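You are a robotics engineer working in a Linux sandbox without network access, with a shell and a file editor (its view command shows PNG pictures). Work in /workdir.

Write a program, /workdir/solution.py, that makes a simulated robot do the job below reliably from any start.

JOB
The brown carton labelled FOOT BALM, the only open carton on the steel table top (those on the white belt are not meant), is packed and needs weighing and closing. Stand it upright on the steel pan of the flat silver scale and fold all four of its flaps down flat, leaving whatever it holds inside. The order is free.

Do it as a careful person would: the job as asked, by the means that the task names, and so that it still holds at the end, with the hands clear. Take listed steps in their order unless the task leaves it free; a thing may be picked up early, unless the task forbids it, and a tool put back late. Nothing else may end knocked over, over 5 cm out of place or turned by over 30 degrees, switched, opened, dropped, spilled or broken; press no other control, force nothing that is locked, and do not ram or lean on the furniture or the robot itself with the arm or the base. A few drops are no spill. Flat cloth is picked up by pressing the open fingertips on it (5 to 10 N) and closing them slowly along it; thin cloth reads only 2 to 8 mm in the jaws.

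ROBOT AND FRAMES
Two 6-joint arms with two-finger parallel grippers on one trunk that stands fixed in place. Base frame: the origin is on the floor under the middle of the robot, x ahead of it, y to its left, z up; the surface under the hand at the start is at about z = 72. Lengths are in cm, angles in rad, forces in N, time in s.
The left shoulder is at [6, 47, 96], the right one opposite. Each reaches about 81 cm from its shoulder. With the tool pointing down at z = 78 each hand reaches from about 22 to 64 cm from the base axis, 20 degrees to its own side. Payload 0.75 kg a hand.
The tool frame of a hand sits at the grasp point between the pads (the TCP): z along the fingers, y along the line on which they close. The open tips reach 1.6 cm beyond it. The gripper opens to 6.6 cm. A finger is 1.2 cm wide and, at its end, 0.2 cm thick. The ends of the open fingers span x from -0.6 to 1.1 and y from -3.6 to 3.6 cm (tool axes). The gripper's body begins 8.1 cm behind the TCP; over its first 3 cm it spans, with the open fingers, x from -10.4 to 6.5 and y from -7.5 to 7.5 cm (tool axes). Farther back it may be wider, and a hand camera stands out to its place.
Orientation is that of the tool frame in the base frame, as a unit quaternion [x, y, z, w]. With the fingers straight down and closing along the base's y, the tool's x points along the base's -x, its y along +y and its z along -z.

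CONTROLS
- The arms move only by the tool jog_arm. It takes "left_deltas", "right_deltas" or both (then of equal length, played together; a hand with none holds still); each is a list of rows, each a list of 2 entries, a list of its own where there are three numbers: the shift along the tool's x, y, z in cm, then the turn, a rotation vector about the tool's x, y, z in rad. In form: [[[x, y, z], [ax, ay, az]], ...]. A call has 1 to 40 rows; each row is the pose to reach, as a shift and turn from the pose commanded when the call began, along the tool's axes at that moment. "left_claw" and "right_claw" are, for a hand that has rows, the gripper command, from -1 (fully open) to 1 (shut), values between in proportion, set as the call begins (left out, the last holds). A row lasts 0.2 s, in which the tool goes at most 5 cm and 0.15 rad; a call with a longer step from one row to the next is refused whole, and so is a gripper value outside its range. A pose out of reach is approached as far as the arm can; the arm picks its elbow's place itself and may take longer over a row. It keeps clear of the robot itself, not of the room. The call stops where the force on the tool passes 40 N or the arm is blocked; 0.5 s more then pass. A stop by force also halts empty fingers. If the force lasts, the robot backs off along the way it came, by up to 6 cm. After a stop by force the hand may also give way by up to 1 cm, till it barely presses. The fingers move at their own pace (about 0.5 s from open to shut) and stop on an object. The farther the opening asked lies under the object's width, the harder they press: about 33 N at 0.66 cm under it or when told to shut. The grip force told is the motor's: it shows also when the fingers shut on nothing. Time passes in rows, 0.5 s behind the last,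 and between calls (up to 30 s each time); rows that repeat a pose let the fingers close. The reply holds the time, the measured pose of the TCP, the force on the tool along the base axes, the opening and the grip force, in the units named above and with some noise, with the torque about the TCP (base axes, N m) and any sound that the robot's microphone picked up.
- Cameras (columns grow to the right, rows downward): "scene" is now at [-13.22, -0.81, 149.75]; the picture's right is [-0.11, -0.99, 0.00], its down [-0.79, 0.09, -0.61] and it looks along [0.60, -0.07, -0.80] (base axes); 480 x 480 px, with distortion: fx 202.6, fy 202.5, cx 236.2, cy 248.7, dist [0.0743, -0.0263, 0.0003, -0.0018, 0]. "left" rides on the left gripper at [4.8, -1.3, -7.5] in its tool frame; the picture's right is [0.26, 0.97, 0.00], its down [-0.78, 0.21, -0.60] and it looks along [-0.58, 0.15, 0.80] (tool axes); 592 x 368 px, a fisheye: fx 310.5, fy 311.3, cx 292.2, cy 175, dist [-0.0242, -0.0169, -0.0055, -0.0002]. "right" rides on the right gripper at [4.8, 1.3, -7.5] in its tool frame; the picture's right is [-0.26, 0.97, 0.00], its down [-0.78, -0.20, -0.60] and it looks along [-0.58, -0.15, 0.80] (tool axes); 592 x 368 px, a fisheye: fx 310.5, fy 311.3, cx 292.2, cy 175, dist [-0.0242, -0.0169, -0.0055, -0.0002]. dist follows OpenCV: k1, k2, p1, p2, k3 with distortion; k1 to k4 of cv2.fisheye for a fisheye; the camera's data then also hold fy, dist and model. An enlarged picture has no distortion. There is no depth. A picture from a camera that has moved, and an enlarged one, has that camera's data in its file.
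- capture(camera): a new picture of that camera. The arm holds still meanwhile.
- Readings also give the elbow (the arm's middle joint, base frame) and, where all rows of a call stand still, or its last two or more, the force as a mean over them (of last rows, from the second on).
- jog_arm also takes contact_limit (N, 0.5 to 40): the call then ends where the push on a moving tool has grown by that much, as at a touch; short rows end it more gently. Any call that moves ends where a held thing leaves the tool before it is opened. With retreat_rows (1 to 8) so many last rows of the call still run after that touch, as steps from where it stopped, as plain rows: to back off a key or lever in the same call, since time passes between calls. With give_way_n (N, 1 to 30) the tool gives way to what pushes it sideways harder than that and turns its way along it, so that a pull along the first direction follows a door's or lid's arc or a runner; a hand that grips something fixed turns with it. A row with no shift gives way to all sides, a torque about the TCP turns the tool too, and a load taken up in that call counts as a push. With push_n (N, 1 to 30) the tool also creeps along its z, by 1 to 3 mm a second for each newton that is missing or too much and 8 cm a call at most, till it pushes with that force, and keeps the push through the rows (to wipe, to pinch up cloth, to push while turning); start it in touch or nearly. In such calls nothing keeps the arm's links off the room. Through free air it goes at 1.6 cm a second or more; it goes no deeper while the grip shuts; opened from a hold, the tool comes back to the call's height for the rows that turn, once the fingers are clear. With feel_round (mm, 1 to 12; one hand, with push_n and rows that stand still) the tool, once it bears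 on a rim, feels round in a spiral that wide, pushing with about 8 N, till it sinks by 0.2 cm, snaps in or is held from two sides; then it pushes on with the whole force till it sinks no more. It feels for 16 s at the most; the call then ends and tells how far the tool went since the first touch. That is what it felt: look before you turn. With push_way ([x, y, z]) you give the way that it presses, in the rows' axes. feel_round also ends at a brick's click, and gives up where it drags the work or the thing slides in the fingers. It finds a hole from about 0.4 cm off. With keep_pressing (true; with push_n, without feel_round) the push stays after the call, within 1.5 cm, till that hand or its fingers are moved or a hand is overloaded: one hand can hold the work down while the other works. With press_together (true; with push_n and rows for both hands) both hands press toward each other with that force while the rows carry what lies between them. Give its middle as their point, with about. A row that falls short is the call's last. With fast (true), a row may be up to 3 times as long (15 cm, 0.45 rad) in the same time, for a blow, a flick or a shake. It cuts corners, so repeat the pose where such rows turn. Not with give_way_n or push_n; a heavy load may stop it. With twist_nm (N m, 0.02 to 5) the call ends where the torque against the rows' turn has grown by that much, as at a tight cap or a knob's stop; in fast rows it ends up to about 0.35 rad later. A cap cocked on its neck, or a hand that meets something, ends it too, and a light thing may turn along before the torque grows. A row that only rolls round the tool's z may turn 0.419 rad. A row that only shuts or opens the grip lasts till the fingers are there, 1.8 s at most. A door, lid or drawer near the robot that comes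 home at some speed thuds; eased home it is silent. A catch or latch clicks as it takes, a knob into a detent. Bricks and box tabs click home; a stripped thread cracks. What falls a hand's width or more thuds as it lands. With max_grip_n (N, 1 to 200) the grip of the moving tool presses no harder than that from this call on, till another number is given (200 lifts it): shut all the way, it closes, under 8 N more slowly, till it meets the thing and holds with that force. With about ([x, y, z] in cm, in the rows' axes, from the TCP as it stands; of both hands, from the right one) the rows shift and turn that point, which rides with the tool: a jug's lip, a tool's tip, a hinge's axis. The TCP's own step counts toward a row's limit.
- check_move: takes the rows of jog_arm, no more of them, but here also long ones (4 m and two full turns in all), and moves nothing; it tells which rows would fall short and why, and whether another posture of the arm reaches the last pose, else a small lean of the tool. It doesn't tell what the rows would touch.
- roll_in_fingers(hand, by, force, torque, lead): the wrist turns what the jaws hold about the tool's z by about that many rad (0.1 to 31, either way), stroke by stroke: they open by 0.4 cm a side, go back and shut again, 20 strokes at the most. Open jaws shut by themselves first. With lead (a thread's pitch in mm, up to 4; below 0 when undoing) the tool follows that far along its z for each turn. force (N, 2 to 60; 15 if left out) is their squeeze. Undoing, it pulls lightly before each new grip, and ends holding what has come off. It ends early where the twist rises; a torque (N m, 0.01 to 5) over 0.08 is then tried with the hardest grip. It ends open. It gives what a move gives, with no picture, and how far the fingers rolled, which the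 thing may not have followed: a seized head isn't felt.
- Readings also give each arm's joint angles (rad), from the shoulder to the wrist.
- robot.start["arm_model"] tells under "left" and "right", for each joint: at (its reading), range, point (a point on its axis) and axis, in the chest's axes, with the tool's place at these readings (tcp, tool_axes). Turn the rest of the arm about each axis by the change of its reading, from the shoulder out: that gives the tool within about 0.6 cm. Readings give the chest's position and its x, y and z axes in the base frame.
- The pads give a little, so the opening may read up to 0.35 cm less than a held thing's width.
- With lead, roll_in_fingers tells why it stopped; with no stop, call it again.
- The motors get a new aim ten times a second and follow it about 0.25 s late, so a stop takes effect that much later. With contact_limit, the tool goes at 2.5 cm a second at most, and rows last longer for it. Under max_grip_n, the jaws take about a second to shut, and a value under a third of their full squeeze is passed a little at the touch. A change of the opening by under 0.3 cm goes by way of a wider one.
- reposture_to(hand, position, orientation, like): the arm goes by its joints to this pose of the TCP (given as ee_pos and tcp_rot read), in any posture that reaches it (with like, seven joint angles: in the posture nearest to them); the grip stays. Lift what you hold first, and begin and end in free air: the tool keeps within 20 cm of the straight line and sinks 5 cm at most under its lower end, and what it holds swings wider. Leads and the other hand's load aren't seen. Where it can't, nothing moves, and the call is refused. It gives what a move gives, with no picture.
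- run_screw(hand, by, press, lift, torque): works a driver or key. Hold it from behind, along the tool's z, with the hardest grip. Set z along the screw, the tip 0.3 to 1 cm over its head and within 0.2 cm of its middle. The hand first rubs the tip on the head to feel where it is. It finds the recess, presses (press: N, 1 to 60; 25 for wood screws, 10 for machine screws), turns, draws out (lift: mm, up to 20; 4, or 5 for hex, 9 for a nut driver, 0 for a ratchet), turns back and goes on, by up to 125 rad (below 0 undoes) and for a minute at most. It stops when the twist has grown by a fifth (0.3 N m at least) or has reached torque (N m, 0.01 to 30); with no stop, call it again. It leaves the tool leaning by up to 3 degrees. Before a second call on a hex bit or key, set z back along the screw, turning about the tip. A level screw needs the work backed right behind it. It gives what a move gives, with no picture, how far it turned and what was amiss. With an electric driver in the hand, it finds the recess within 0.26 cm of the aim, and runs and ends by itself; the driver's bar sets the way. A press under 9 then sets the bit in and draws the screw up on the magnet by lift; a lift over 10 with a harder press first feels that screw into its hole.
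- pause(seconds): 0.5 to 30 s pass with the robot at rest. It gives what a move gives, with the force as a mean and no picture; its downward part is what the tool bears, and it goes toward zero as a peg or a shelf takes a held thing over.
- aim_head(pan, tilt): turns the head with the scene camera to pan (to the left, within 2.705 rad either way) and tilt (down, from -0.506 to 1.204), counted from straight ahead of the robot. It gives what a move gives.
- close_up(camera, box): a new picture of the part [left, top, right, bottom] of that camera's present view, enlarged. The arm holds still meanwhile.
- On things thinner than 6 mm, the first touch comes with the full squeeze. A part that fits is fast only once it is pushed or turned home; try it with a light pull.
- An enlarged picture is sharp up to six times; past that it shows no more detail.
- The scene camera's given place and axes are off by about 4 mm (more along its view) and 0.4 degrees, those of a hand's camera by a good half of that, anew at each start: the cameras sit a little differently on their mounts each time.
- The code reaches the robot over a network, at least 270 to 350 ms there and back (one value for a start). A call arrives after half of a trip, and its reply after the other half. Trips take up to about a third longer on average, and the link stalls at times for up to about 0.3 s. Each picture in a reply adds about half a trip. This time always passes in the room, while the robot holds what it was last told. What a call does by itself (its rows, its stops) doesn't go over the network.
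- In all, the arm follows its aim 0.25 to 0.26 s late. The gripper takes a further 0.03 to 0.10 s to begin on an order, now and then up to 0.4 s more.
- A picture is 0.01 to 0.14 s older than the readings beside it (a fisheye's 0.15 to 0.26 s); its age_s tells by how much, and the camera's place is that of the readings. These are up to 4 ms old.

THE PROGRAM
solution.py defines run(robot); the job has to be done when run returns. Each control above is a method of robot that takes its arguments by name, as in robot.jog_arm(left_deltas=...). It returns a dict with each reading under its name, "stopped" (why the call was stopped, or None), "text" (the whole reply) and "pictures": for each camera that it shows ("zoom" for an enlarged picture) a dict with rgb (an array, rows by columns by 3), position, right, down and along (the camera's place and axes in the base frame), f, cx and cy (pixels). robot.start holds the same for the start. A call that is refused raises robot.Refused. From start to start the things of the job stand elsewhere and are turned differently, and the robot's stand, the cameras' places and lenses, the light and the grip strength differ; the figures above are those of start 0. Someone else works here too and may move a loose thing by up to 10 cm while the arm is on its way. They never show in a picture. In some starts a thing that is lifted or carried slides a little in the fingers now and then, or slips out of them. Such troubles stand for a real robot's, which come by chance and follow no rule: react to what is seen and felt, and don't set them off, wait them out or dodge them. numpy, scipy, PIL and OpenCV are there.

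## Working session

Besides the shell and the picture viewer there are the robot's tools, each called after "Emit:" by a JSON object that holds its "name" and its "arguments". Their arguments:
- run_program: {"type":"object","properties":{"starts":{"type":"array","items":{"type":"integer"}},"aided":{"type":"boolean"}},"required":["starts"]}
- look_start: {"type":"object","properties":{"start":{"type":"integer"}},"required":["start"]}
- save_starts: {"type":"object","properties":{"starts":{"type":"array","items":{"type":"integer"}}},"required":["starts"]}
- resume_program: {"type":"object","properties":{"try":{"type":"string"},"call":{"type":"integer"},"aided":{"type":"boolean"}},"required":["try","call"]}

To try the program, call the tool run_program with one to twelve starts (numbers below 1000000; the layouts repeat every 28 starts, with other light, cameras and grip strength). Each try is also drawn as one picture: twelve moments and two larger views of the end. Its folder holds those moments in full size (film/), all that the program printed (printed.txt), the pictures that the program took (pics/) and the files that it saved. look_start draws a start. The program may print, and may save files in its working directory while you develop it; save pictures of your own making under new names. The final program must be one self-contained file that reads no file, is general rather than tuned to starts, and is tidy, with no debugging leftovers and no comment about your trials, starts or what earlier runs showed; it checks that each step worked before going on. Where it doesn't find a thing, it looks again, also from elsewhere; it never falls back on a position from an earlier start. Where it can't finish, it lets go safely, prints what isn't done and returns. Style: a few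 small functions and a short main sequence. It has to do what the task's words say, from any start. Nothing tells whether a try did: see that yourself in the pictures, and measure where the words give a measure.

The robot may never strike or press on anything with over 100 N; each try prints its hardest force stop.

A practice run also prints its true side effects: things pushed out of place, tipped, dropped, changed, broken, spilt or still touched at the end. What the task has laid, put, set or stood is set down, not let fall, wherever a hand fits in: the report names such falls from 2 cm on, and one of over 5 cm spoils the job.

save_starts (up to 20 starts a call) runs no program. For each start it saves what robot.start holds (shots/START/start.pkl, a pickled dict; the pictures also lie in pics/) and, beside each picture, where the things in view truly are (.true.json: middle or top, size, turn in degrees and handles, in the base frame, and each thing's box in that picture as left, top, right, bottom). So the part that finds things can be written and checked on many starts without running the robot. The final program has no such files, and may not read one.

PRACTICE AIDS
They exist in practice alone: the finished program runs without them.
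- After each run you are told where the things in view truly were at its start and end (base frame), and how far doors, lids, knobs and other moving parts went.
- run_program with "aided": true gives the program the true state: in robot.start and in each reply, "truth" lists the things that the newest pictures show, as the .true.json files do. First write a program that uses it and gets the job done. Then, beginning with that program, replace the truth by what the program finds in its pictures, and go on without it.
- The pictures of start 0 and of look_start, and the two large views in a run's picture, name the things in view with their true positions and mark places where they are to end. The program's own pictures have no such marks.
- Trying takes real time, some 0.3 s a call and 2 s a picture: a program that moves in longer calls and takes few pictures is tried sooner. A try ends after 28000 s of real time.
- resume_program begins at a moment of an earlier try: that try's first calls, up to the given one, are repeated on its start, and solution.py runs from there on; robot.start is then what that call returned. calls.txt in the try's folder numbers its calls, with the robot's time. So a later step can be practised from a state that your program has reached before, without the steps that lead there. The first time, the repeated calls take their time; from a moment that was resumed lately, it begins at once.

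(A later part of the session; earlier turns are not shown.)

Emit:
{"name": "run_program", "arguments": {"starts": [0,1,3,4,5,6], "aided": true}}

```text
start 0: the program ran to its end; ended at 115 s after 72 calls; force stops 0; side effects: none; picture: runs/005_start0/film.png
truly, at the start (base frame, cm): cardboard carton middle [42.2, 19.6, 77.7], turned 159.0 degrees; check scale pan top [39.8, -27.0, 73.8], turned -90.0 degrees; left carton flap middle [50.9, 16.2, 86.5], turned to 0.0 degrees (shut 90.0, open 0.0); right carton flap middle [33.1, 23.1, 86.5], turned to -7.0 degrees (shut 90.0, open 0.0); front carton flap middle [44.9, 26.6, 86.8], turned to -10.0 degrees (shut 90.0, open 0.0); back carton flap middle [39.6, 12.9, 86.8], turned to -4.0 degrees (shut 90.0, open 0.0); foot balm tube middle [42.2, 16.3, 73.6], turned 69.0 degrees; tube cap middle [49.6, 20.1, 74.5], turned -111.0 degrees; foot balm tube middle [42.2, 22.9, 73.6], turned -111.0 degrees; check scale middle [38.0, -27.0, 72.9], turned -90.0 degrees; taped carton middle [70.0, -5.0, 77.8], turned -95.0 degrees; tube cap middle [48.8, 57.9, 75.5], turned 90.0 degrees; tube cap middle [56.2, -27.6, 74.0], turned -89.0 degrees; check scale tare button middle [28.1, -34.1, 73.9], slid to -0.0 (shut 0.0, open 0.2); body cream tube middle [62.4, -21.0, 73.0], turned -87.0 degrees; hand cream tube middle [56.7, 57.9, 75.3], turned 90.0 degrees
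truly, at the end (base frame, cm): cardboard carton middle [40.7, -26.5, 79.5], turned -89.0 degrees; left carton flap middle [40.5, -20.3, 85.9], turned to 73.0 degrees (shut 90.0, open 0.0); right carton flap middle [40.8, -32.6, 85.9], turned to 72.8 degrees (shut 90.0, open 0.0); front carton flap middle [34.4, -26.6, 88.6], turned to 12.1 degrees (shut 90.0, open 0.0); back carton flap middle [46.9, -26.3, 88.6], turned to 12.6 degrees (shut 90.0, open 0.0); check scale tare button middle [28.1, -34.1, 73.9], slid to -0.0 (shut 0.0, open 0.2); foot balm tube middle [36.2, -27.6, 75.4], turned 5.0 degrees; foot balm tube middle [40.5, -25.2, 75.4], turned -176.0 degrees; check scale middle [38.0, -27.0, 72.9], turned -90.0 degrees; tube cap middle [48.8, 57.9, 75.5], turned 90.0 degrees; rubber stamp middle [42.0, -68.0, 75.9], turned -85.0 degrees; lot card middle [28.5, -71.0, 72.1], turned -90.0 degrees; hand cream tube middle [56.7, 57.9, 75.3], turned 90.0 degrees; tube cap middle [48.9, 68.1, 75.5], turned 90.0 degrees
truly, parts that move: left carton flap turns from 90 (shut) to 0 (open) degrees: 0 at the start, -0.9 to 73 on the way, 73 at the end; right carton flap turns from 90 (shut) to 0 (open) degrees: -7 at the start, -7 to 72.8 on the way, 72.8 at the end; front carton flap turns from 90 (shut) to 0 (open) degrees: -10 at the start, -10.3 to 12.5 on the way, 12.1 at the end; back carton flap turns from 90 (shut) to 0 (open) degrees: -4 at the start, -8.4 to 13.1 on the way, 12.6 at the end; check scale tare button slides from 0 (shut) to 2 (open) mm: -0 at the start, -0 to -0 on the way, -0 at the end; carton belt button slides from 0 (shut) to 4 (open) mm: -0 at the start, -0 to -0 on the way, -0 at the end
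 -6.4, -4.7, 1.1] pan [39.8, -27.0, 73.8]
[78.3] right over cmd [ 40.27 -14.61  98.  ] err [-0.07 -0.49  0.2 ] rerr [ 0.08 -0.73  0.03] F [-14.8, -13.9, -5.3] open 0.0 gf 25.5 stop None []
[82.3] right arc cmd [ 40.35 -21.7   88.74] err [ 0.2   0.06 -0.43] rerr [-0.49 -0.    0.03] F [11.5, 10.4, 0.6] open 0.0 gf 25.8 stop None []
[83.9] right up cmd [ 40.35 -21.7   98.  ] err [-0.01 -0.03 -1.37] rerr [-0.98  0.81  0.03] F [-2.2, -1.7, -8.9] open 0.0 gf 25.8 stop None []
TRUTH fold_left_70 [40.4, -26.8, 79.5] yaw -90.0 tilt 0 foot [73.8, 85.1] [72.6, -6.4, -4.7, 1.1] pan [39.8, -27.0, 73.8]
[86.5] right over cmd [ 40.53 -39.47  98.  ] err [ 0.22  0.12 -0.3 ] rerr [0.08 0.24 0.04] F [15.9, 3.5, 3.3] open 0.0 gf 25.6 stop None []
[91.1] right arc cmd [ 40.45 -31.63  87.74] err [0.41 0.02 0.69] rerr [ 0.57 -1.21  0.04] F [4.2, 0.3, 6.9] open 0.0 gf 25.8 stop None []
[92.7] right up cmd [ 40.45 -31.63  98.  ] err [-0.24 -0.12 -0.96] rerr [-0.25  0.89  0.04] F [-1.3, -1.0, -9.2] open 0.0 gf 25.3 stop None []
TRUTH fold_right_80 [40.4, -26.8, 79.5] yaw -90.0 tilt 0 foot [73.8, 85.1] [72.5, 70.7, -4.7, 1.1] pan [39.8, -27.0, 73.8]
[96.5] right over cmd [ 30.34 -26.95  98.  ] err [ 0.26  0.06 -0.39] rerr [-0.11 -0.34  0.09] F [10.5, 6.9, 1.8] open 0.0 gf 26.2 stop None []
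[101.0] right arc cmd [ 38.23 -26.83  87.52] err [0.18 0.26 0.66] rerr [ 0.58 -0.91  0.09] F [0.3, 1.0, 7.1] open 0.0 gf 25.6 stop None []
[102.6] right up cmd [ 38.23 -26.83  98.  ] err [-0.19 -0.28 -1.09] rerr [-0.58  1.03  0.09] F [-3.3, -0.2, -8.9] open 0.0 gf 25.5 stop None []
TRUTH fold_front_86 [46.2, -26.2, 79.5] yaw -88.0 tilt 0 foot [73.8, 85.1] [72.8, 72.2, 12.2, 1.1] pan [39.8, -27.0, 73.8]
[105.3] right over cmd [ 55.86 -25.78  98.  ] err [ 0.15 -0.19  0.42] rerr [ 0.35 -0.22 -0.08] F [-29.7, -12.8, -9.9] open 0.0 gf 25.7 stop None []
[109.6] right arc cmd [ 48.38 -26.11  87.52] err [ 0.64 -0.11  0.39] rerr [ 0.36 -0.79 -0.43] F [19.5, 7.3, 6.8] open 0.0 gf 25.7 stop None []
[111.2] right up cmd [ 48.38 -26.11  98.  ] err [-0.1  -0.09 -1.43] rerr [-0.6   1.25  0.03] F [-3.1, -1.6, -9.3] open 0.0 gf 26.0 stop None []
TRUTH fold_back_86 [40.7, -26.5, 79.5] yaw -89.0 tilt 0 foot [73.8, 85.1] [73.0, 72.8, 12.1, 12.6] pan [39.8, -27.0, 73.8]
[114.2] right park cmd [ 28. -45. 106.] err [ 0.46 -0.06 -0.1 ] rerr [ 0.57 -0.69  0.11] F [10.3, 1.5, 5.8] open 0.0 gf 25.5 stop None []
TRUTH end [40.7, -26.5, 79.5] yaw -89.0 tilt 0 foot [73.8, 85.1] [73.0, 72.8, 12.1, 12.6] pan [39.8, -27.0, 73.8]

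start 1: the program ran to its end; ended at 111 s after 72 calls; force stops 1, the hardest at 40 N; side effects: none; picture: runs/005_start1/film.png
truly, at the start (base frame, cm): cardboard carton middle [47.4, 16.4, 77.7], turned 51.0 degrees; check scale pan top [44.8, -22.0, 73.8], turned -90.0 degrees; left carton flap middle [41.6, 9.1, 86.5], turned to 0.0 degrees (shut 90.0, open 0.0); right carton flap middle [53.5, 24.0, 86.5], turned to -7.0 degrees (shut 90.0, open 0.0); front carton flap middle [53.3, 11.7, 86.8], turned to -10.0 degrees (shut 90.0, open 0.0); back carton flap middle [41.8, 20.9, 86.8], turned to -4.0 degrees (shut 90.0, open 0.0); tube cap middle [45.6, 9.2, 74.5], turned 141.0 degrees; check scale middle [43.0, -22.0, 72.9], turned -90.0 degrees; check scale tare button middle [33.1, -29.1, 73.9], slid to -0.0 (shut 0.0, open 0.2); foot balm tube middle [50.6, 15.4, 73.6], turned 141.0 degrees; tube cap middle [49.2, 23.6, 74.5], turned -39.0 degrees; tube cap middle [61.2, -22.6, 74.0], turned -89.0 degrees; body cream tube middle [67.4, -16.0, 73.0], turned -87.0 degrees
truly, at the end (base frame, cm): cardboard carton middle [44.5, -18.4, 79.5], turned 93.0 degrees; check scale pan top [44.8, -22.0, 73.8], turned -90.0 degrees; left carton flap middle [44.8, -24.8, 86.7], turned to 58.8 degrees (shut 90.0, open 0.0); right carton flap middle [44.2, -12.4, 85.2], turned to 85.0 degrees (shut 90.0, open 0.0); front carton flap middle [51.1, -18.0, 88.6], turned to 5.9 degrees (shut 90.0, open 0.0); back carton flap middle [37.8, -18.7, 88.6], turned to 5.5 degrees (shut 90.0, open 0.0); check scale tare button middle [33.1, -29.1, 73.9], slid to -0.0 (shut 0.0, open 0.2); lot card middle [33.5, -66.0, 72.1], turned -90.0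 degrees; tube cap middle [47.5, -25.0, 76.3], turned -178.0 degrees; rubber stamp middle [47.0, -63.0, 75.9], turned -85.0 degrees; check scale middle [43.0, -22.0, 72.9], turned -90.0 degrees; foot balm tube middle [47.2, -17.1, 75.4], turned -178.0 degrees; tube cap middle [53.8, 62.9, 75.5], turned 90.0 degrees
truly, parts that move: left carton flap turns from 90 (shut) to 0 (open) degrees: 0 at the start, 0 to 58.8 on the way, 58.8 at the end; right carton flap turns from 90 (shut) to 0 (open) degrees: -7 at the start, -8.3 to 85.1 on the way, 85 at the end; front carton flap turns from 90 (shut) to 0 (open) degrees: -10 at the start, -10.3 to 7.6 on the way, 5.9 at the end; back carton flap turns from 90 (shut) to 0 (open) degrees: -4 at the start, -5.4 to 6.5 on the way, 5.5 at the end; check scale tare button slides from 0 (shut) to 2 (open) mm: -0 at the start, -0 to -0 on the way, -0 at the end; carton belt button slides from 0 (shut) to 4 (open) mm: -0 at the start, -0 to -0 on the way, -0 at the end
.0, -9.3] open 0.0 gf 25.9 stop None []
TRUTH fold_left_70 [44.7, -20.6, 79.5] yaw 87.0 tilt 0 foot [73.8, 85.1] [57.8, -8.3, -8.2, -5.1] pan [44.8, -22.0, 73.8]
[83.4] right over cmd [45.24 -7.82 98.  ] err [ 0.1  -0.18  1.03] rerr [ 0.64 -0.34  0.01] F [-23.2, -23.5, -10.5] open 0.0 gf 25.9 stop None []
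[88.0] right arc cmd [ 44.91 -15.77  87.74] err [ 0.    0.16 -0.6 ] rerr [-0.47  0.66  0.01] F [16.7, 15.1, -0.6] open 0.0 gf 25.7 stop None []
[89.5] right up cmd [ 44.91 -15.77  98.  ] err [ 0.04 -0.09 -1.32] rerr [-0.94  1.32  0.01] F [-0.7, -0.8, -8.6] open 0.0 gf 26.3 stop None []
TRUTH fold_right_80 [44.7, -20.6, 79.5] yaw 87.0 tilt 0 foot [73.8, 85.1] [57.8, 85.1, -8.1, -5.1] pan [44.8, -22.0, 73.8]
[93.2] right over cmd [ 54.97 -21.05  98.  ] err [-0.03 -0.02  0.76] rerr [ 0.67 -0.59  0.66] F [-29.9, -15.7, -10.3] open 0.0 gf 25.5 stop None []
[98.0] right arc cmd [ 46.88 -20.69  87.52] err [1.22 0.07 1.77] rerr [ 1.67 -2.22  0.2 ] F [25.5, 12.4, 14.4] open 0.0 gf 25.0 stop None []
[99.5] right up cmd [ 46.88 -20.69  98.  ] err [ 0.1  -0.25 -1.31] rerr [-0.54  1.39 -0.03] F [-0.6, -1.4, -9.0] open 0.0 gf 25.9 stop None []
TRUTH fold_front_86 [40.2, -19.4, 79.5] yaw 95.0 tilt 0 foot [73.8, 85.1] [58.4, 85.0, 5.9, -2.9] pan [44.8, -22.0, 73.8]
[102.0] right over cmd [ 30.27 -20.41  98.  ] err [ 0.33  0.06 -0.13] rerr [-0.36  0.33  0.05] F [12.2, 11.4, 1.5] open 0.0 gf 25.7 stop None []
[106.3] right arc cmd [ 38.   -19.62  87.52] err [-0.23  0.87  4.99] rerr [ 3.61 -3.37  0.52] F [4.0, 5.1, 1.6] open 0.0 gf 0.1 stop stopped in row 18 (right hand): the force on the tool passed its limit at 40 N (the readings are from after the stop); the commanded pose is now the measured one ['stops so far: 1, the hardest at 40 N', 'stopped in row 18 (right hand): the force on the tool passed its limit at 40 N (the readings are from after the stop); the commanded pose is now the measured one']
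[107.5] right up cmd [ 37.77 -18.75  98.  ] err [-0.19 -0.2  -1.44] rerr [-1.46  1.53 -0.11] F [-0.3, 0.1, -8.1] open 0.0 gf 0.1 stop None ['stops so far: 1, the hardest at 40 N']
TRUTH fold_back_86 [44.5, -18.4, 79.5] yaw 93.0 tilt 0 foot [73.8, 85.1] [58.8, 85.0, 5.9, 5.5] pan [44.8, -22.0, 73.8]
[110.4] right park cmd [ 28. -45. 106.] err [0.15 0.2  0.05] rerr [ 0.34  0.11 -0.11] F [12.4, 1.5, 5.6] open 0.0 gf 0.0 stop None ['stops so far: 1, the hardest at 40 N']
TRUTH end [44.5, -18.4, 79.5] yaw 93.0 tilt 0 foot [73.8, 85.1] [58.8, 85.0, 5.9, 5.5] pan [44.8, -22.0, 73.8]

start 3: the program ran to its end; ended at 80 s after 48 calls; force stops 1, the hardest at 40 N; side effects: none; picture: runs/005_start3/film.png
truly, at the start (base frame, cm): cardboard carton middle [31.0, 9.7, 77.7], turned 175.0 degrees; check scale pan top [39.8, -22.0, 73.8], turned -90.0 degrees; left carton flap middle [40.3, 8.9, 86.5], turned to 0.0 degrees (shut 90.0, open 0.0); right carton flap middle [21.3, 10.5, 86.5], turned to -7.0 degrees (shut 90.0, open 0.0); front carton flap middle [31.6, 17.2, 86.8], turned to -10.0 degrees (shut 90.0, open 0.0); back carton flap middle [30.4, 2.5, 86.8], turned to -4.0 degrees (shut 90.0, open 0.0); foot balm tube middle [31.9, 6.5, 73.6], turned 85.0 degrees; tube cap middle [24.1, 7.2, 74.5], turned 85.0 degrees; tube cap middle [37.9, 12.2, 74.5], turned -95.0 degrees; check scale middle [38.0, -22.0, 72.9], turned -90.0 degrees; foot balm tube middle [30.1, 12.9, 73.6], turned -95.0 degrees; check scale tare button middle [28.1, -29.1, 73.9], slid to -0.0 (shut 0.0, open 0.2); tube cap middle [56.2, -22.6, 74.0], turned -89.0 degrees; body cream tube middle [62.4, -16.0, 73.0], turned -87.0 degrees; taped carton middle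 [70.0, 0.0, 77.8], turned -95.0 degrees; body cream tube middle [64.1, -22.5, 73.0], turned -89.0 degrees
truly, at the end (base frame, cm): cardboard carton middle [39.2, -20.0, 79.5], turned 92.0 degrees; check scale pan top [39.8, -22.0, 73.8], turned -90.0 degrees; left carton flap middle [39.4, -26.4, 86.6], turned to 60.2 degrees (shut 90.0, open 0.0); right carton flap middle [38.9, -14.0, 85.4], turned to 82.0 degrees (shut 90.0, open 0.0); front carton flap middle [45.8, -19.7, 88.6], turned to 5.5 degrees (shut 90.0, open 0.0); back carton flap middle [32.5, -20.2, 88.6], turned to 5.7 degrees (shut 90.0, open 0.0); check scale tare button middle [28.1, -29.1, 73.9], slid to -0.0 (shut 0.0, open 0.2); rubber stamp middle [42.0, -63.0, 75.9], turned -85.0 degrees; foot balm tube middle [36.0, -21.3, 75.4], turned 3.0 degrees; lot card middle [28.5, -66.0, 72.1], turned -90.0 degrees; check scale middle [38.0, -22.0, 72.9], turned -90.0 degrees; foot balm tube middle [41.9, -18.6, 75.4], turned -179.0 degrees; tube cap middle [48.8, 62.9, 75.5], turned 90.0 degrees; tube cap middle [35.6, -13.3, 76.3], turned 3.0 degrees
truly, parts that move: left carton flap turns from 90 (shut) to 0 (open) degrees: 0 at the start, 0 to 60.2 on the way, 60.2 at the end; right carton flap turns from 90 (shut) to 0 (open) degrees: -7 at the start, -7 to 82 on the way, 82 at the end; front carton flap turns from 90 (shut) to 0 (open) degrees: -10 at the start, -10 to 7.9 on the way, 5.5 at the end; back carton flap turns from 90 (shut) to 0 (open) degrees: -4 at the start, -4 to 7.2 on the way, 5.7 at the end; check scale tare button slides from 0 (shut) to 2 (open) mm: -0 at the start, -0 to 0.1 on the way, -0 at the end; carton belt button slides from 0 (shut) to 4 (open) mm: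 -0 at the start, -0 to -0 on the way, -0 at the end
.6, -0.5, -8.7] open 0.0 gf 25.0 stop None []
TRUTH fold_left_70 [39.4, -22.1, 79.5] yaw 86.0 tilt 0 foot [73.8, 85.1] [59.1, -7.0, -9.2, -0.6] pan [39.8, -22.0, 73.8]
[52.2] right over cmd [40.35 -9.4  98.  ] err [-0.33 -0.41  0.63] rerr [0.34 0.31 0.12] F [-15.7, -17.2, -6.9] open 0.0 gf 25.2 stop None []
[56.8] right arc cmd [ 39.76 -17.26  87.74] err [-0.18  0.07 -0.42] rerr [-0.61  1.16  0.12] F [14.4, 13.4, -1.2] open 0.0 gf 25.6 stop None []
[58.5] right up cmd [ 39.76 -17.26  98.  ] err [-0.19 -0.01 -1.36] rerr [-1.07  1.82  0.29] F [-0.9, -0.4, -8.7] open 0.0 gf 25.0 stop None []
TRUTH fold_right_80 [39.4, -22.1, 79.5] yaw 86.0 tilt 0 foot [73.8, 85.1] [59.0, 81.9, -9.2, -0.6] pan [39.8, -22.0, 73.8]
[62.2] right over cmd [ 49.73 -22.85  98.  ] err [-0.29 -0.09  0.39] rerr [0.59 0.44 0.59] F [-21.0, -11.8, -6.5] open 0.0 gf 25.1 stop None []
[67.0] right arc cmd [ 41.59 -22.26  87.52] err [ 1.33 -0.08  1.86] rerr [ 1.65 -2.01  0.13] F [24.5, 10.1, 17.5] open 0.0 gf 24.5 stop None []
[68.6] right up cmd [ 41.59 -22.26  98.  ] err [ 0.15 -0.3  -1.32] rerr [-0.85  1.98  0.02] F [-0.5, -1.8, -8.8] open 0.0 gf 25.0 stop None []
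TRUTH fold_front_86 [35.6, -20.9, 79.5] yaw 94.0 tilt 0 foot [73.8, 85.1] [59.8, 82.0, 5.5, 2.6] pan [39.8, -22.0, 73.8]
[71.0] right over cmd [ 26.05 -21.59  98.  ] err [ 0.04 -0.12 -0.06] rerr [-0.49  0.79 -0.25] F [10.4, 12.2, 3.4] open 0.0 gf 24.8 stop None []
[75.0] right arc cmd [ 33.41 -21.06  87.52] err [-0.72  0.87  4.9 ] rerr [ 3.63 -2.16  0.33] F [6.0, 5.7, 2.8] open 0.0 gf 0.1 stop stopped in row 17 (right hand): the force on the tool passed its limit at 40 N (the readings are from after the stop); the commanded pose is now the measured one ['stops so far: 1, the hardest at 40 N', 'stopped in row 17 (right hand): the force on the tool passed its limit at 40 N (the readings are from after the stop); the commanded pose is now the measured one']
[76.2] right up cmd [ 32.69 -20.19  98.  ] err [-0.18 -0.27 -1.28] rerr [-1.44  1.43  0.25] F [-1.5, -0.4, -9.1] open 0.0 gf 0.2 stop None ['stops so far: 1, the hardest at 40 N']
TRUTH fold_back_86 [39.2, -20.0, 79.5] yaw 92.0 tilt 0 foot [73.8, 85.1] [60.2, 82.0, 5.5, 5.7] pan [39.8, -22.0, 73.8]
[79.0] right park cmd [ 28. -45. 106.] err [-0.02  0.   -0.16] rerr [ 0.23  0.92 -0.11] F [8.9, 1.5, -0.9] open 0.0 gf 0.1 stop None ['stops so far: 1, the hardest at 40 N']
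TRUTH end [39.2, -20.0, 79.5] yaw 92.0 tilt 0 foot [73.8, 85.1] [60.2, 82.0, 5.5, 5.7] pan [39.8, -22.0, 73.8]

start 4: the program ran to its end; ended at 86 s after 48 calls; force stops 0; side effects: none; picture: runs/005_start4/film.png
truly, at the start (base frame, cm): cardboard carton middle [39.6, -0.8, 77.7], turned -3.0 degrees; check scale pan top [44.8, -22.0, 73.8], turned -90.0 degrees; left carton flap middle [30.3, -0.3, 86.5], turned to 0.0 degrees (shut 90.0, open 0.0); right carton flap middle [49.3, -1.4, 86.5], turned to -7.0 degrees (shut 90.0, open 0.0); front carton flap middle [39.2, -8.3, 86.8], turned to -10.0 degrees (shut 90.0, open 0.0); back carton flap middle [40.0, 6.4, 86.8], turned to -4.0 degrees (shut 90.0, open 0.0); foot balm tube middle [38.6, 2.4, 73.6], turned -93.0 degrees; tube cap middle [32.7, -3.5, 74.5], turned 87.0 degrees; tube cap middle [46.5, 1.9, 74.5], turned -93.0 degrees; foot balm tube middle [40.6, -4.0, 73.6], turned 87.0 degrees; check scale tare button middle [33.1, -29.1, 73.9], slid to -0.0 (shut 0.0, open 0.2); check scale middle [43.0, -22.0, 72.9], turned -90.0 degrees
truly, at the end (base frame, cm): cardboard carton middle [49.9, -21.5, 79.5], turned -90.0 degrees; check scale pan top [44.8, -22.0, 73.8], turned -90.0 degrees; left carton flap middle [49.9, -15.4, 85.7], turned to 76.9 degrees (shut 90.0, open 0.0); right carton flap middle [49.8, -27.6, 85.9], turned to 74.3 degrees (shut 90.0, open 0.0); front carton flap middle [43.7, -21.5, 88.5], turned to 13.8 degrees (shut 90.0, open 0.0); back carton flap middle [57.1, -21.6, 88.6], turned to -5.6 degrees (shut 90.0, open 0.0); check scale tare button middle [33.1, -29.1, 73.9], slid to -0.0 (shut 0.0, open 0.2); lot card middle [33.5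, -66.0, 72.1], turned -90.0 degrees; rubber stamp middle [47.0, -63.0, 75.9], turned -85.0 degrees; tube cap middle [53.8, 62.9, 75.5], turned 90.0 degrees; check scale middle [43.0, -22.0, 72.9], turned -90.0 degrees; tube cap middle [52.7, -28.2, 76.3], turned 180.0 degrees; foot balm tube middle [46.5, -22.7, 75.4], turned 0.0 degrees
truly, parts that move: left carton flap turns from 90 (shut) to 0 (open) degrees: 0 at the start, -0.2 to 77 on the way, 76.9 at the end; right carton flap turns from 90 (shut) to 0 (open) degrees: -7 at the start, -7 to 74.3 on the way, 74.3 at the end; front carton flap turns from 90 (shut) to 0 (open) degrees: -10 at the start, -10.1 to 14.3 on the way, 13.8 at the end; back carton flap turns from 90 (shut) to 0 (open) degrees: -4 at the start, -5.6 to -3.9 on the way, -5.6 at the end; check scale tare button slides from 0 (shut) to 2 (open) mm: -0 at the start, -0 to -0 on the way, -0 at the end; carton belt button slides from 0 (shut) to 4 (open) mm: -0 at the start, -0 to -0 on the way, -0 at the end
2, -6.8, -7.1, -4.0] pan [44.8, -22.0, 73.8]
[47.7] right over cmd [45.03 -9.44 98.  ] err [-0.09 -0.17  0.39] rerr [ 0.32 -0.33 -0.28] F [-22.3, -21.2, -10.5] open 0.0 gf 24.3 stop None []
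[51.7] right arc cmd [ 44.96 -16.5   88.74] err [-0.12  0.18 -0.91] rerr [-0.4   1.06  0.12] F [18.5, 15.1, -1.2] open 0.0 gf 23.8 stop None []
[53.4] right up cmd [ 44.96 -16.5   98.  ] err [-0.23 -0.13 -1.49] rerr [-0.56  1.54  0.12] F [-2.2, -1.2, -8.6] open 0.0 gf 23.7 stop None []
TRUTH fold_left_70 [44.9, -21.7, 79.5] yaw -91.0 tilt 0 foot [73.8, 85.1] [77.0, -6.8, -7.0, -4.0] pan [44.8, -22.0, 73.8]
[56.0] right over cmd [ 44.76 -34.39  98.  ] err [ 0.06  0.08 -0.69] rerr [0.49 1.13 0.12] F [18.0, 6.1, 2.7] open 0.0 gf 24.5 stop None []
[60.8] right arc cmd [ 44.85 -26.53  87.74] err [-0.08  0.02  0.5 ] rerr [ 1.05 -0.09  0.12] F [-5.5, -3.8, 3.8] open 0.0 gf 24.5 stop None []
[62.4] right up cmd [ 44.85 -26.53  98.  ] err [-0.14 -0.01 -1.27] rerr [0.17 1.62 0.29] F [-1.6, -1.6, -8.5] open 0.0 gf 23.8 stop None []
TRUTH fold_right_80 [44.9, -21.7, 79.5] yaw -91.0 tilt 0 foot [73.8, 85.1] [77.0, 72.6, -7.0, -4.0] pan [44.8, -22.0, 73.8]
[66.3] right over cmd [ 34.59 -21.55  98.  ] err [ 0.17  0.04 -0.5 ] rerr [0.12 0.34 0.47] F [12.2, 10.8, 2.3] open 0.0 gf 24.3 stop None []
[71.1] right arc cmd [ 42.63 -21.67  87.52] err [-0.19  0.25  0.84] rerr [ 1.03 -0.35  0.25] F [-6.9, -3.6, 7.0] open 0.0 gf 24.1 stop None []
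[72.8] right up cmd [ 42.63 -21.67  98.  ] err [-0.14 -0.02 -1.48] rerr [-0.22  1.38  0.13] F [-2.6, -1.6, -8.2] open 0.0 gf 24.2 stop None []
TRUTH fold_front_86 [49.9, -21.5, 79.5] yaw -90.0 tilt 0 foot [73.8, 85.1] [76.9, 74.3, 13.8, -3.9] pan [44.8, -22.0, 73.8]
[75.5] right over cmd [ 59.91 -21.65  98.  ] err [-3.46  0.13  0.72] rerr [ 1.14 -0.7  -0.09] F [-7.2, -3.8, 0.1] open 0.0 gf 24.3 stop None []
[80.0] right arc cmd [ 52.07 -21.53  87.52] err [-3.38 -0.12 -0.94] rerr [0.01 1.26 0.14] F [19.3, 12.4, -1.9] open 0.0 gf 24.3 stop None []
[81.6] right up cmd [ 52.07 -21.53  98.  ] err [-3.43 -0.08 -1.63] rerr [-0.22  1.72  0.26] F [-1.8, -1.2, -8.7] open 0.0 gf 24.2 stop None []
TRUTH fold_back_86 [49.9, -21.5, 79.5] yaw -90.0 tilt 0 foot [73.8, 85.1] [76.9, 74.3, 13.8, -5.6] pan [44.8, -22.0, 73.8]
[84.8] right park cmd [ 28. -45. 106.] err [-3.34 -0.02 -0.02] rerr [ 0.92 -0.57  0.  ] F [10.3, 1.9, 6.9] open 0.0 gf 24.1 stop None []
TRUTH end [49.9, -21.5, 79.5] yaw -90.0 tilt 0 foot [73.8, 85.1] [76.9, 74.3, 13.8, -5.6] pan [44.8, -22.0, 73.8]

start 5: the program ran to its end; ended at 82 s after 48 calls; force stops 0; side effects: none; picture: runs/005_start5/film.png
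truly, at the start (base frame, cm): cardboard carton middle [37.8, -0.7, 77.7], turned -105.0 degrees; check scale pan top [34.8, -27.0, 73.8], turned -90.0 degrees; left carton flap middle [40.2, 8.3, 86.5], turned to 0.0 degrees (shut 90.0, open 0.0); right carton flap middle [35.3, -10.1, 86.5], turned to -7.0 degrees (shut 90.0, open 0.0); front carton flap middle [30.5, 1.2, 86.8], turned to -10.0 degrees (shut 90.0, open 0.0); back carton flap middle [44.7, -2.6, 86.8], turned to -4.0 degrees (shut 90.0, open 0.0); tube cap middle [36.5, 6.6, 74.5], turned -15.0 degrees; foot balm tube middle [34.5, -1.1, 73.6], turned -15.0 degrees; tube cap middle [39.1, -8.0, 74.5], turned 165.0 degrees; foot balm tube middle [41.1, -0.3, 73.6], turned 165.0 degrees; check scale middle [33.0, -27.0, 72.9], turned -90.0 degrees; check scale tare button middle [23.1, -34.1, 73.9], slid to -0.0 (shut 0.0, open 0.2); tube cap middle [51.2, -27.6, 74.0], turned -89.0 degrees
truly, at the end (base frame, cm): cardboard carton middle [34.5, -26.3, 79.5], turned -88.0 degrees; check scale pan top [34.8, -27.0, 73.8], turned -90.0 degrees; left carton flap middle [34.4, -20.1, 86.1], turned to 70.7 degrees (shut 90.0, open 0.0); right carton flap middle [34.7, -32.4, 86.0], turned to 71.8 degrees (shut 90.0, open 0.0); front carton flap middle [28.2, -26.4, 88.6], turned to 10.7 degrees (shut 90.0, open 0.0); back carton flap middle [40.8, -26.1, 88.6], turned to 11.2 degrees (shut 90.0, open 0.0); tube cap middle [37.6, -32.8, 76.3], turned -178.0 degrees; check scale tare button middle [23.1, -34.1, 73.9], slid to -0.0 (shut 0.0, open 0.2); foot balm tube middle [31.2, -27.5, 75.4], turned 2.0 degrees; foot balm tube middle [37.3, -24.9, 75.4], turned -178.0 degrees; tube cap middle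 [43.8, 57.9, 75.5], turned 90.0 degrees; check scale middle [33.0, -27.0, 72.9], turned -90.0 degrees; tube cap middle [30.9, -19.6, 76.3], turned 2.0 degrees; carton belt button middle [53.0, -59.5, 79.1], slid to -0.0 (shut 0.0, open 0.4); rubber stamp middle [37.0, -68.0, 75.9], turned -85.0 degrees; hand cream tube middle [51.8, 57.9, 75.3], turned 90.0 degrees
truly, parts that move: left carton flap turns from 90 (shut) to 0 (open) degrees: 0 at the start, -0.4 to 70.7 on the way, 70.7 at the end; right carton flap turns from 90 (shut) to 0 (open) degrees: -7 at the start, -7 to 71.8 on the way, 71.8 at the end; front carton flap turns from 90 (shut) to 0 (open) degrees: -10 at the start, -10 to 11.1 on the way, 10.7 at the end; back carton flap turns from 90 (shut) to 0 (open) degrees: -4 at the start, -4 to 11.8 on the way, 11.2 at the end; check scale tare button slides from 0 (shut) to 2 (open) mm: -0 at the start, -0 to -0 on the way, -0 at the end; carton belt button slides from 0 (shut) to 4 (open) mm: -0 at the start, -0 to -0 on the way, -0 at the end
 0 foot [73.8, 85.1] [-0.4, -6.5, -3.4, -3.6] pan [34.8, -27.0, 73.8]
[45.2] right over cmd [ 34.67 -14.33  98.  ] err [-0.25 -0.23  0.41] rerr [ 0.57  0.08 -0.13] F [-9.2, -11.6, -4.4] open 0.0 gf 26.0 stop None []
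[49.3] right arc cmd [ 34.75 -21.4   88.74] err [-0.08  0.08 -0.22] rerr [-0.08  0.73  0.03] F [9.6, 9.8, -0.9] open 0.0 gf 25.9 stop None []
[50.9] right up cmd [ 34.75 -21.4   98.  ] err [-0.1  -0.07 -0.82] rerr [-0.49  1.29 -0.05] F [-0.6, 1.0, -7.8] open 0.0 gf 25.9 stop None []
TRUTH fold_left_70 [34.8, -26.5, 79.5] yaw -89.0 tilt 0 foot [73.8, 85.1] [68.7, -6.5, -3.4, -3.6] pan [34.8, -27.0, 73.8]
[53.6] right over cmd [ 34.93 -39.18  98.  ] err [0.23 0.23 0.12] rerr [0.56 0.57 0.04] F [11.5, 3.5, 0.2] open 0.0 gf 25.9 stop None []
[58.3] right arc cmd [ 34.85 -31.33  87.74] err [0.24 0.21 0.76] rerr [ 1.06 -0.4  -0.12] F [1.3, 0.2, 6.1] open 0.0 gf 25.9 stop None []
[60.0] right up cmd [ 34.85 -31.33  98.  ] err [-0.26 -0.   -0.43] rerr [0.24 1.38 0.04] F [0.6, 0.9, -8.1] open 0.0 gf 25.7 stop None []
TRUTH fold_right_80 [34.8, -26.5, 79.5] yaw -89.0 tilt 0 foot [73.8, 85.1] [68.7, 71.8, -3.4, -3.6] pan [34.8, -27.0, 73.8]
[63.8] right over cmd [ 24.83 -26.64  98.  ] err [ 0.3  -0.13  0.13] rerr [-0.    0.34  0.32] F [9.7, 8.5, 1.5] open 0.0 gf 25.4 stop None []
[68.2] right arc cmd [ 32.63 -26.53  87.52] err [0.05 0.43 1.01] rerr [ 1.15 -0.45  0.09] F [-0.4, 2.4, 8.4] open 0.0 gf 25.7 stop None []
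[69.9] right up cmd [ 32.63 -26.53  98.  ] err [-0.19  0.01 -0.65] rerr [-0.12  1.14  0.09] F [0.1, 0.2, -7.2] open 0.0 gf 25.3 stop None []
TRUTH fold_front_86 [40.2, -26.0, 79.5] yaw -88.0 tilt 0 foot [73.8, 85.2] [69.8, 71.8, 10.7, -3.6] pan [34.8, -27.0, 73.8]
[72.5] right over cmd [ 50.29 -25.57  98.  ] err [-0.31  0.07  0.15] rerr [0.68 0.13 0.07] F [-16.7, -7.8, -5.7] open 0.0 gf 25.8 stop None []
[77.0] right arc cmd [ 42.48 -25.9   87.52] err [ 0.5  -0.07  0.79] rerr [ 0.93 -0.44  0.07] F [15.8, 5.8, 9.5] open 0.0 gf 25.7 stop None []
[78.7] right up cmd [ 42.48 -25.9   98.  ] err [-0.19 -0.28 -0.95] rerr [-0.15  1.6   0.07] F [0.0, -0.1, -7.9] open 0.0 gf 26.2 stop None []
TRUTH fold_back_86 [34.5, -26.3, 79.5] yaw -88.0 tilt 0 foot [73.8, 85.1] [70.7, 71.8, 10.7, 11.2] pan [34.8, -27.0, 73.8]
[81.5] right park cmd [ 28. -45. 106.] err [0.45 0.25 0.1 ] rerr [0.92 0.23 0.46] F [9.8, 2.0, 4.7] open 0.0 gf 25.9 stop None []
TRUTH end [34.5, -26.3, 79.5] yaw -88.0 tilt 0 foot [73.8, 85.1] [70.7, 71.8, 10.7, 11.2] pan [34.8, -27.0, 73.8]

start 6: the program ran to its end; ended at 146 s after 95 calls; force stops 1, the hardest at 40 N; side effects: none; picture: runs/005_start6/film.png
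truly, at the start (base frame, cm): cardboard carton middle [30.0, 15.6, 77.7], turned 119.0 degrees; check scale pan top [39.8, -22.0, 73.8], turned -90.0 degrees; left carton flap middle [34.5, 7.4, 86.5], turned to 0.0 degrees (shut 90.0, open 0.0); right carton flap middle [25.3, 24.1, 86.5], turned to -7.0 degrees (shut 90.0, open 0.0); front carton flap middle [36.6, 19.3, 86.8], turned to -10.0 degrees (shut 90.0, open 0.0); back carton flap middle [23.7, 12.1, 86.8], turned to -4.0 degrees (shut 90.0, open 0.0); tube cap middle [36.0, 11.2, 74.5], turned -151.0 degrees; foot balm tube middle [27.9, 13.0, 73.6], turned 29.0 degrees; foot balm tube middle [32.1, 18.2, 73.6], turned -151.0 degrees; tube cap middle [24.0, 20.0, 74.5], turned 29.0 degrees; check scale middle [38.0, -22.0, 72.9], turned -90.0 degrees; tube cap middle [48.8, 62.9, 75.5], turned 90.0 degrees; check scale tare button middle [28.1, -29.1, 73.9], slid to -0.0 (shut 0.0, open 0.2); hand cream tube middle [56.7, 62.9, 75.3], turned 90.0 degrees
truly, at the end (base frame, cm): cardboard carton middle [39.3, -20.5, 79.5], turned 92.0 degrees; left carton flap middle [39.6, -26.8, 86.4], turned to 65.0 degrees (shut 90.0, open 0.0); right carton flap middle [39.1, -14.5, 85.5], turned to 80.9 degrees (shut 90.0, open 0.0); front carton flap middle [45.9, -20.2, 88.6], turned to 6.9 degrees (shut 90.0, open 0.0); back carton flap middle [32.8, -20.8, 88.6], turned to 7.3 degrees (shut 90.0, open 0.0); check scale tare button middle [28.1, -29.1, 73.9], slid to -0.0 (shut 0.0, open 0.2); tube cap middle [42.3, -27.3, 76.3], turned -179.0 degrees; rubber stamp middle [42.0, -63.0, 75.9], turned -85.0 degrees; foot balm tube middle [36.4, -21.9, 75.4], turned 1.0 degrees; tube cap middle [36.2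, -14.0, 76.3], turned 1.0 degrees; lot card middle [28.5, -66.0, 72.1], turned -90.0 degrees; check scale middle [38.0, -22.0, 72.9], turned -90.0 degrees; foot balm tube middle [42.1, -19.4, 75.4], turned -179.0 degrees
truly, parts that move: left carton flap turns from 90 (shut) to 0 (open) degrees: 0 at the start, -0.9 to 65.1 on the way, 65 at the end; right carton flap turns from 90 (shut) to 0 (open) degrees: -7 at the start, -7.2 to 80.9 on the way, 80.9 at the end; front carton flap turns from 90 (shut) to 0 (open) degrees: -10 at the start, -10.1 to 9.3 on the way, 6.9 at the end; back carton flap turns from 90 (shut) to 0 (open) degrees: -4 at the start, -7.1 to 8.3 on the way, 7.3 at the end; check scale tare button slides from 0 (shut) to 2 (open) mm: -0 at the start, -0 to 0.1 on the way, -0 at the end; carton belt button slides from 0 (shut) to 4 (open) mm: -0 at the start, -0 to -0 on the way, -0 at the end; tray belt button slides from 0 (shut) to 4 (open) mm: -0 at the start, -0 to -0 on the way, -0 at the end
0.3, -1.0, -7.9] open 0.0 gf 24.6 stop None []
TRUTH fold_left_70 [39.2, -22.4, 79.5] yaw 89.0 tilt 0 foot [73.8, 85.1] [63.2, -7.2, -3.4, -3.4] pan [39.8, -22.0, 73.8]
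[118.2] right over cmd [39.47 -9.78 98.  ] err [-0.15 -0.16  0.33] rerr [ 0.65 -0.01  0.1 ] F [-12.3, -13.8, -5.8] open 0.0 gf 24.7 stop None []
[122.8] right arc cmd [ 39.3  -17.67  87.74] err [-0.12  0.09 -0.39] rerr [-0.32  0.65 -0.06] F [10.7, 10.0, 0.0] open 0.0 gf 25.1 stop None []
[124.5] right up cmd [ 39.3  -17.67  98.  ] err [-0.06 -0.02 -1.24] rerr [-0.63  1.3  -0.06] F [-0.7, 1.4, -7.7] open 0.0 gf 24.6 stop None []
TRUTH fold_right_80 [39.2, -22.4, 79.5] yaw 89.0 tilt 0 foot [73.8, 85.1] [63.2, 80.9, -3.4, -3.4] pan [39.8, -22.0, 73.8]
[128.3] right over cmd [ 49.17 -22.69  98.  ] err [-0.28  0.06  0.28] rerr [ 0.57 -0.01  0.63] F [-16.9, -9.3, -5.4] open 0.0 gf 24.9 stop None []
[132.8] right arc cmd [ 41.38 -22.46  87.52] err [1.33 0.06 2.03] rerr [ 2.02 -2.9   0.17] F [22.8, 7.8, 18.8] open 0.0 gf 24.8 stop None []
[134.4] right up cmd [ 41.38 -22.46  98.  ] err [ 0.   -0.12 -1.22] rerr [-0.44  1.38  0.06] F [-0.5, -1.1, -7.4] open 0.0 gf 25.1 stop None []
TRUTH fold_front_86 [35.6, -21.6, 79.5] yaw 94.0 tilt 0 foot [73.8, 85.1] [64.4, 80.9, 6.9, 0.5] pan [39.8, -22.0, 73.8]
[136.9] right over cmd [ 25.9 -22.3  98. ] err [ 0.03 -0.02 -0.15] rerr [-0.24  0.34 -0.02] F [7.7, 8.6, 2.5] open 0.0 gf 24.9 stop None []
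[141.2] right arc cmd [ 33.41 -21.76  87.52] err [-0.42  1.03  4.78] rerr [ 4.02 -3.18  0.33] F [3.4, 3.8, 0.7] open 0.0 gf 0.0 stop stopped in row 17 (right hand): the force on the tool passed its limit at 40 N (the readings are from after the stop); the commanded pose is now the measured one ['stops so far: 1, the hardest at 40 N', 'stopped in row 17 (right hand): the force on the tool passed its limit at 40 N (the readings are from after the stop); the commanded pose is now the measured one']
[142.4] right up cmd [ 32.99 -20.73  98.  ] err [-0.33 -0.34 -0.93] rerr [-1.2   1.21  0.12] F [0.5, 0.6, -7.6] open 0.0 gf 0.1 stop None ['stops so far: 1, the hardest at 40 N']
TRUTH fold_back_86 [39.3, -20.5, 79.5] yaw 92.0 tilt 0 foot [73.8, 85.1] [65.0, 80.9, 6.9, 7.3] pan [39.8, -22.0, 73.8]
[145.2] right park cmd [ 28. -45. 106.] err [-0.22  0.17 -0.27] rerr [0.11 1.15 0.34] F [3.7, 1.4, -5.4] open 0.0 gf 0.1 stop None ['stops so far: 1, the hardest at 40 N']
TRUTH end [39.3, -20.5, 79.5] yaw 92.0 tilt 0 foot [73.8, 85.1] [65.0, 80.9, 6.9, 7.3] pan [39.8, -22.0, 73.8]
```

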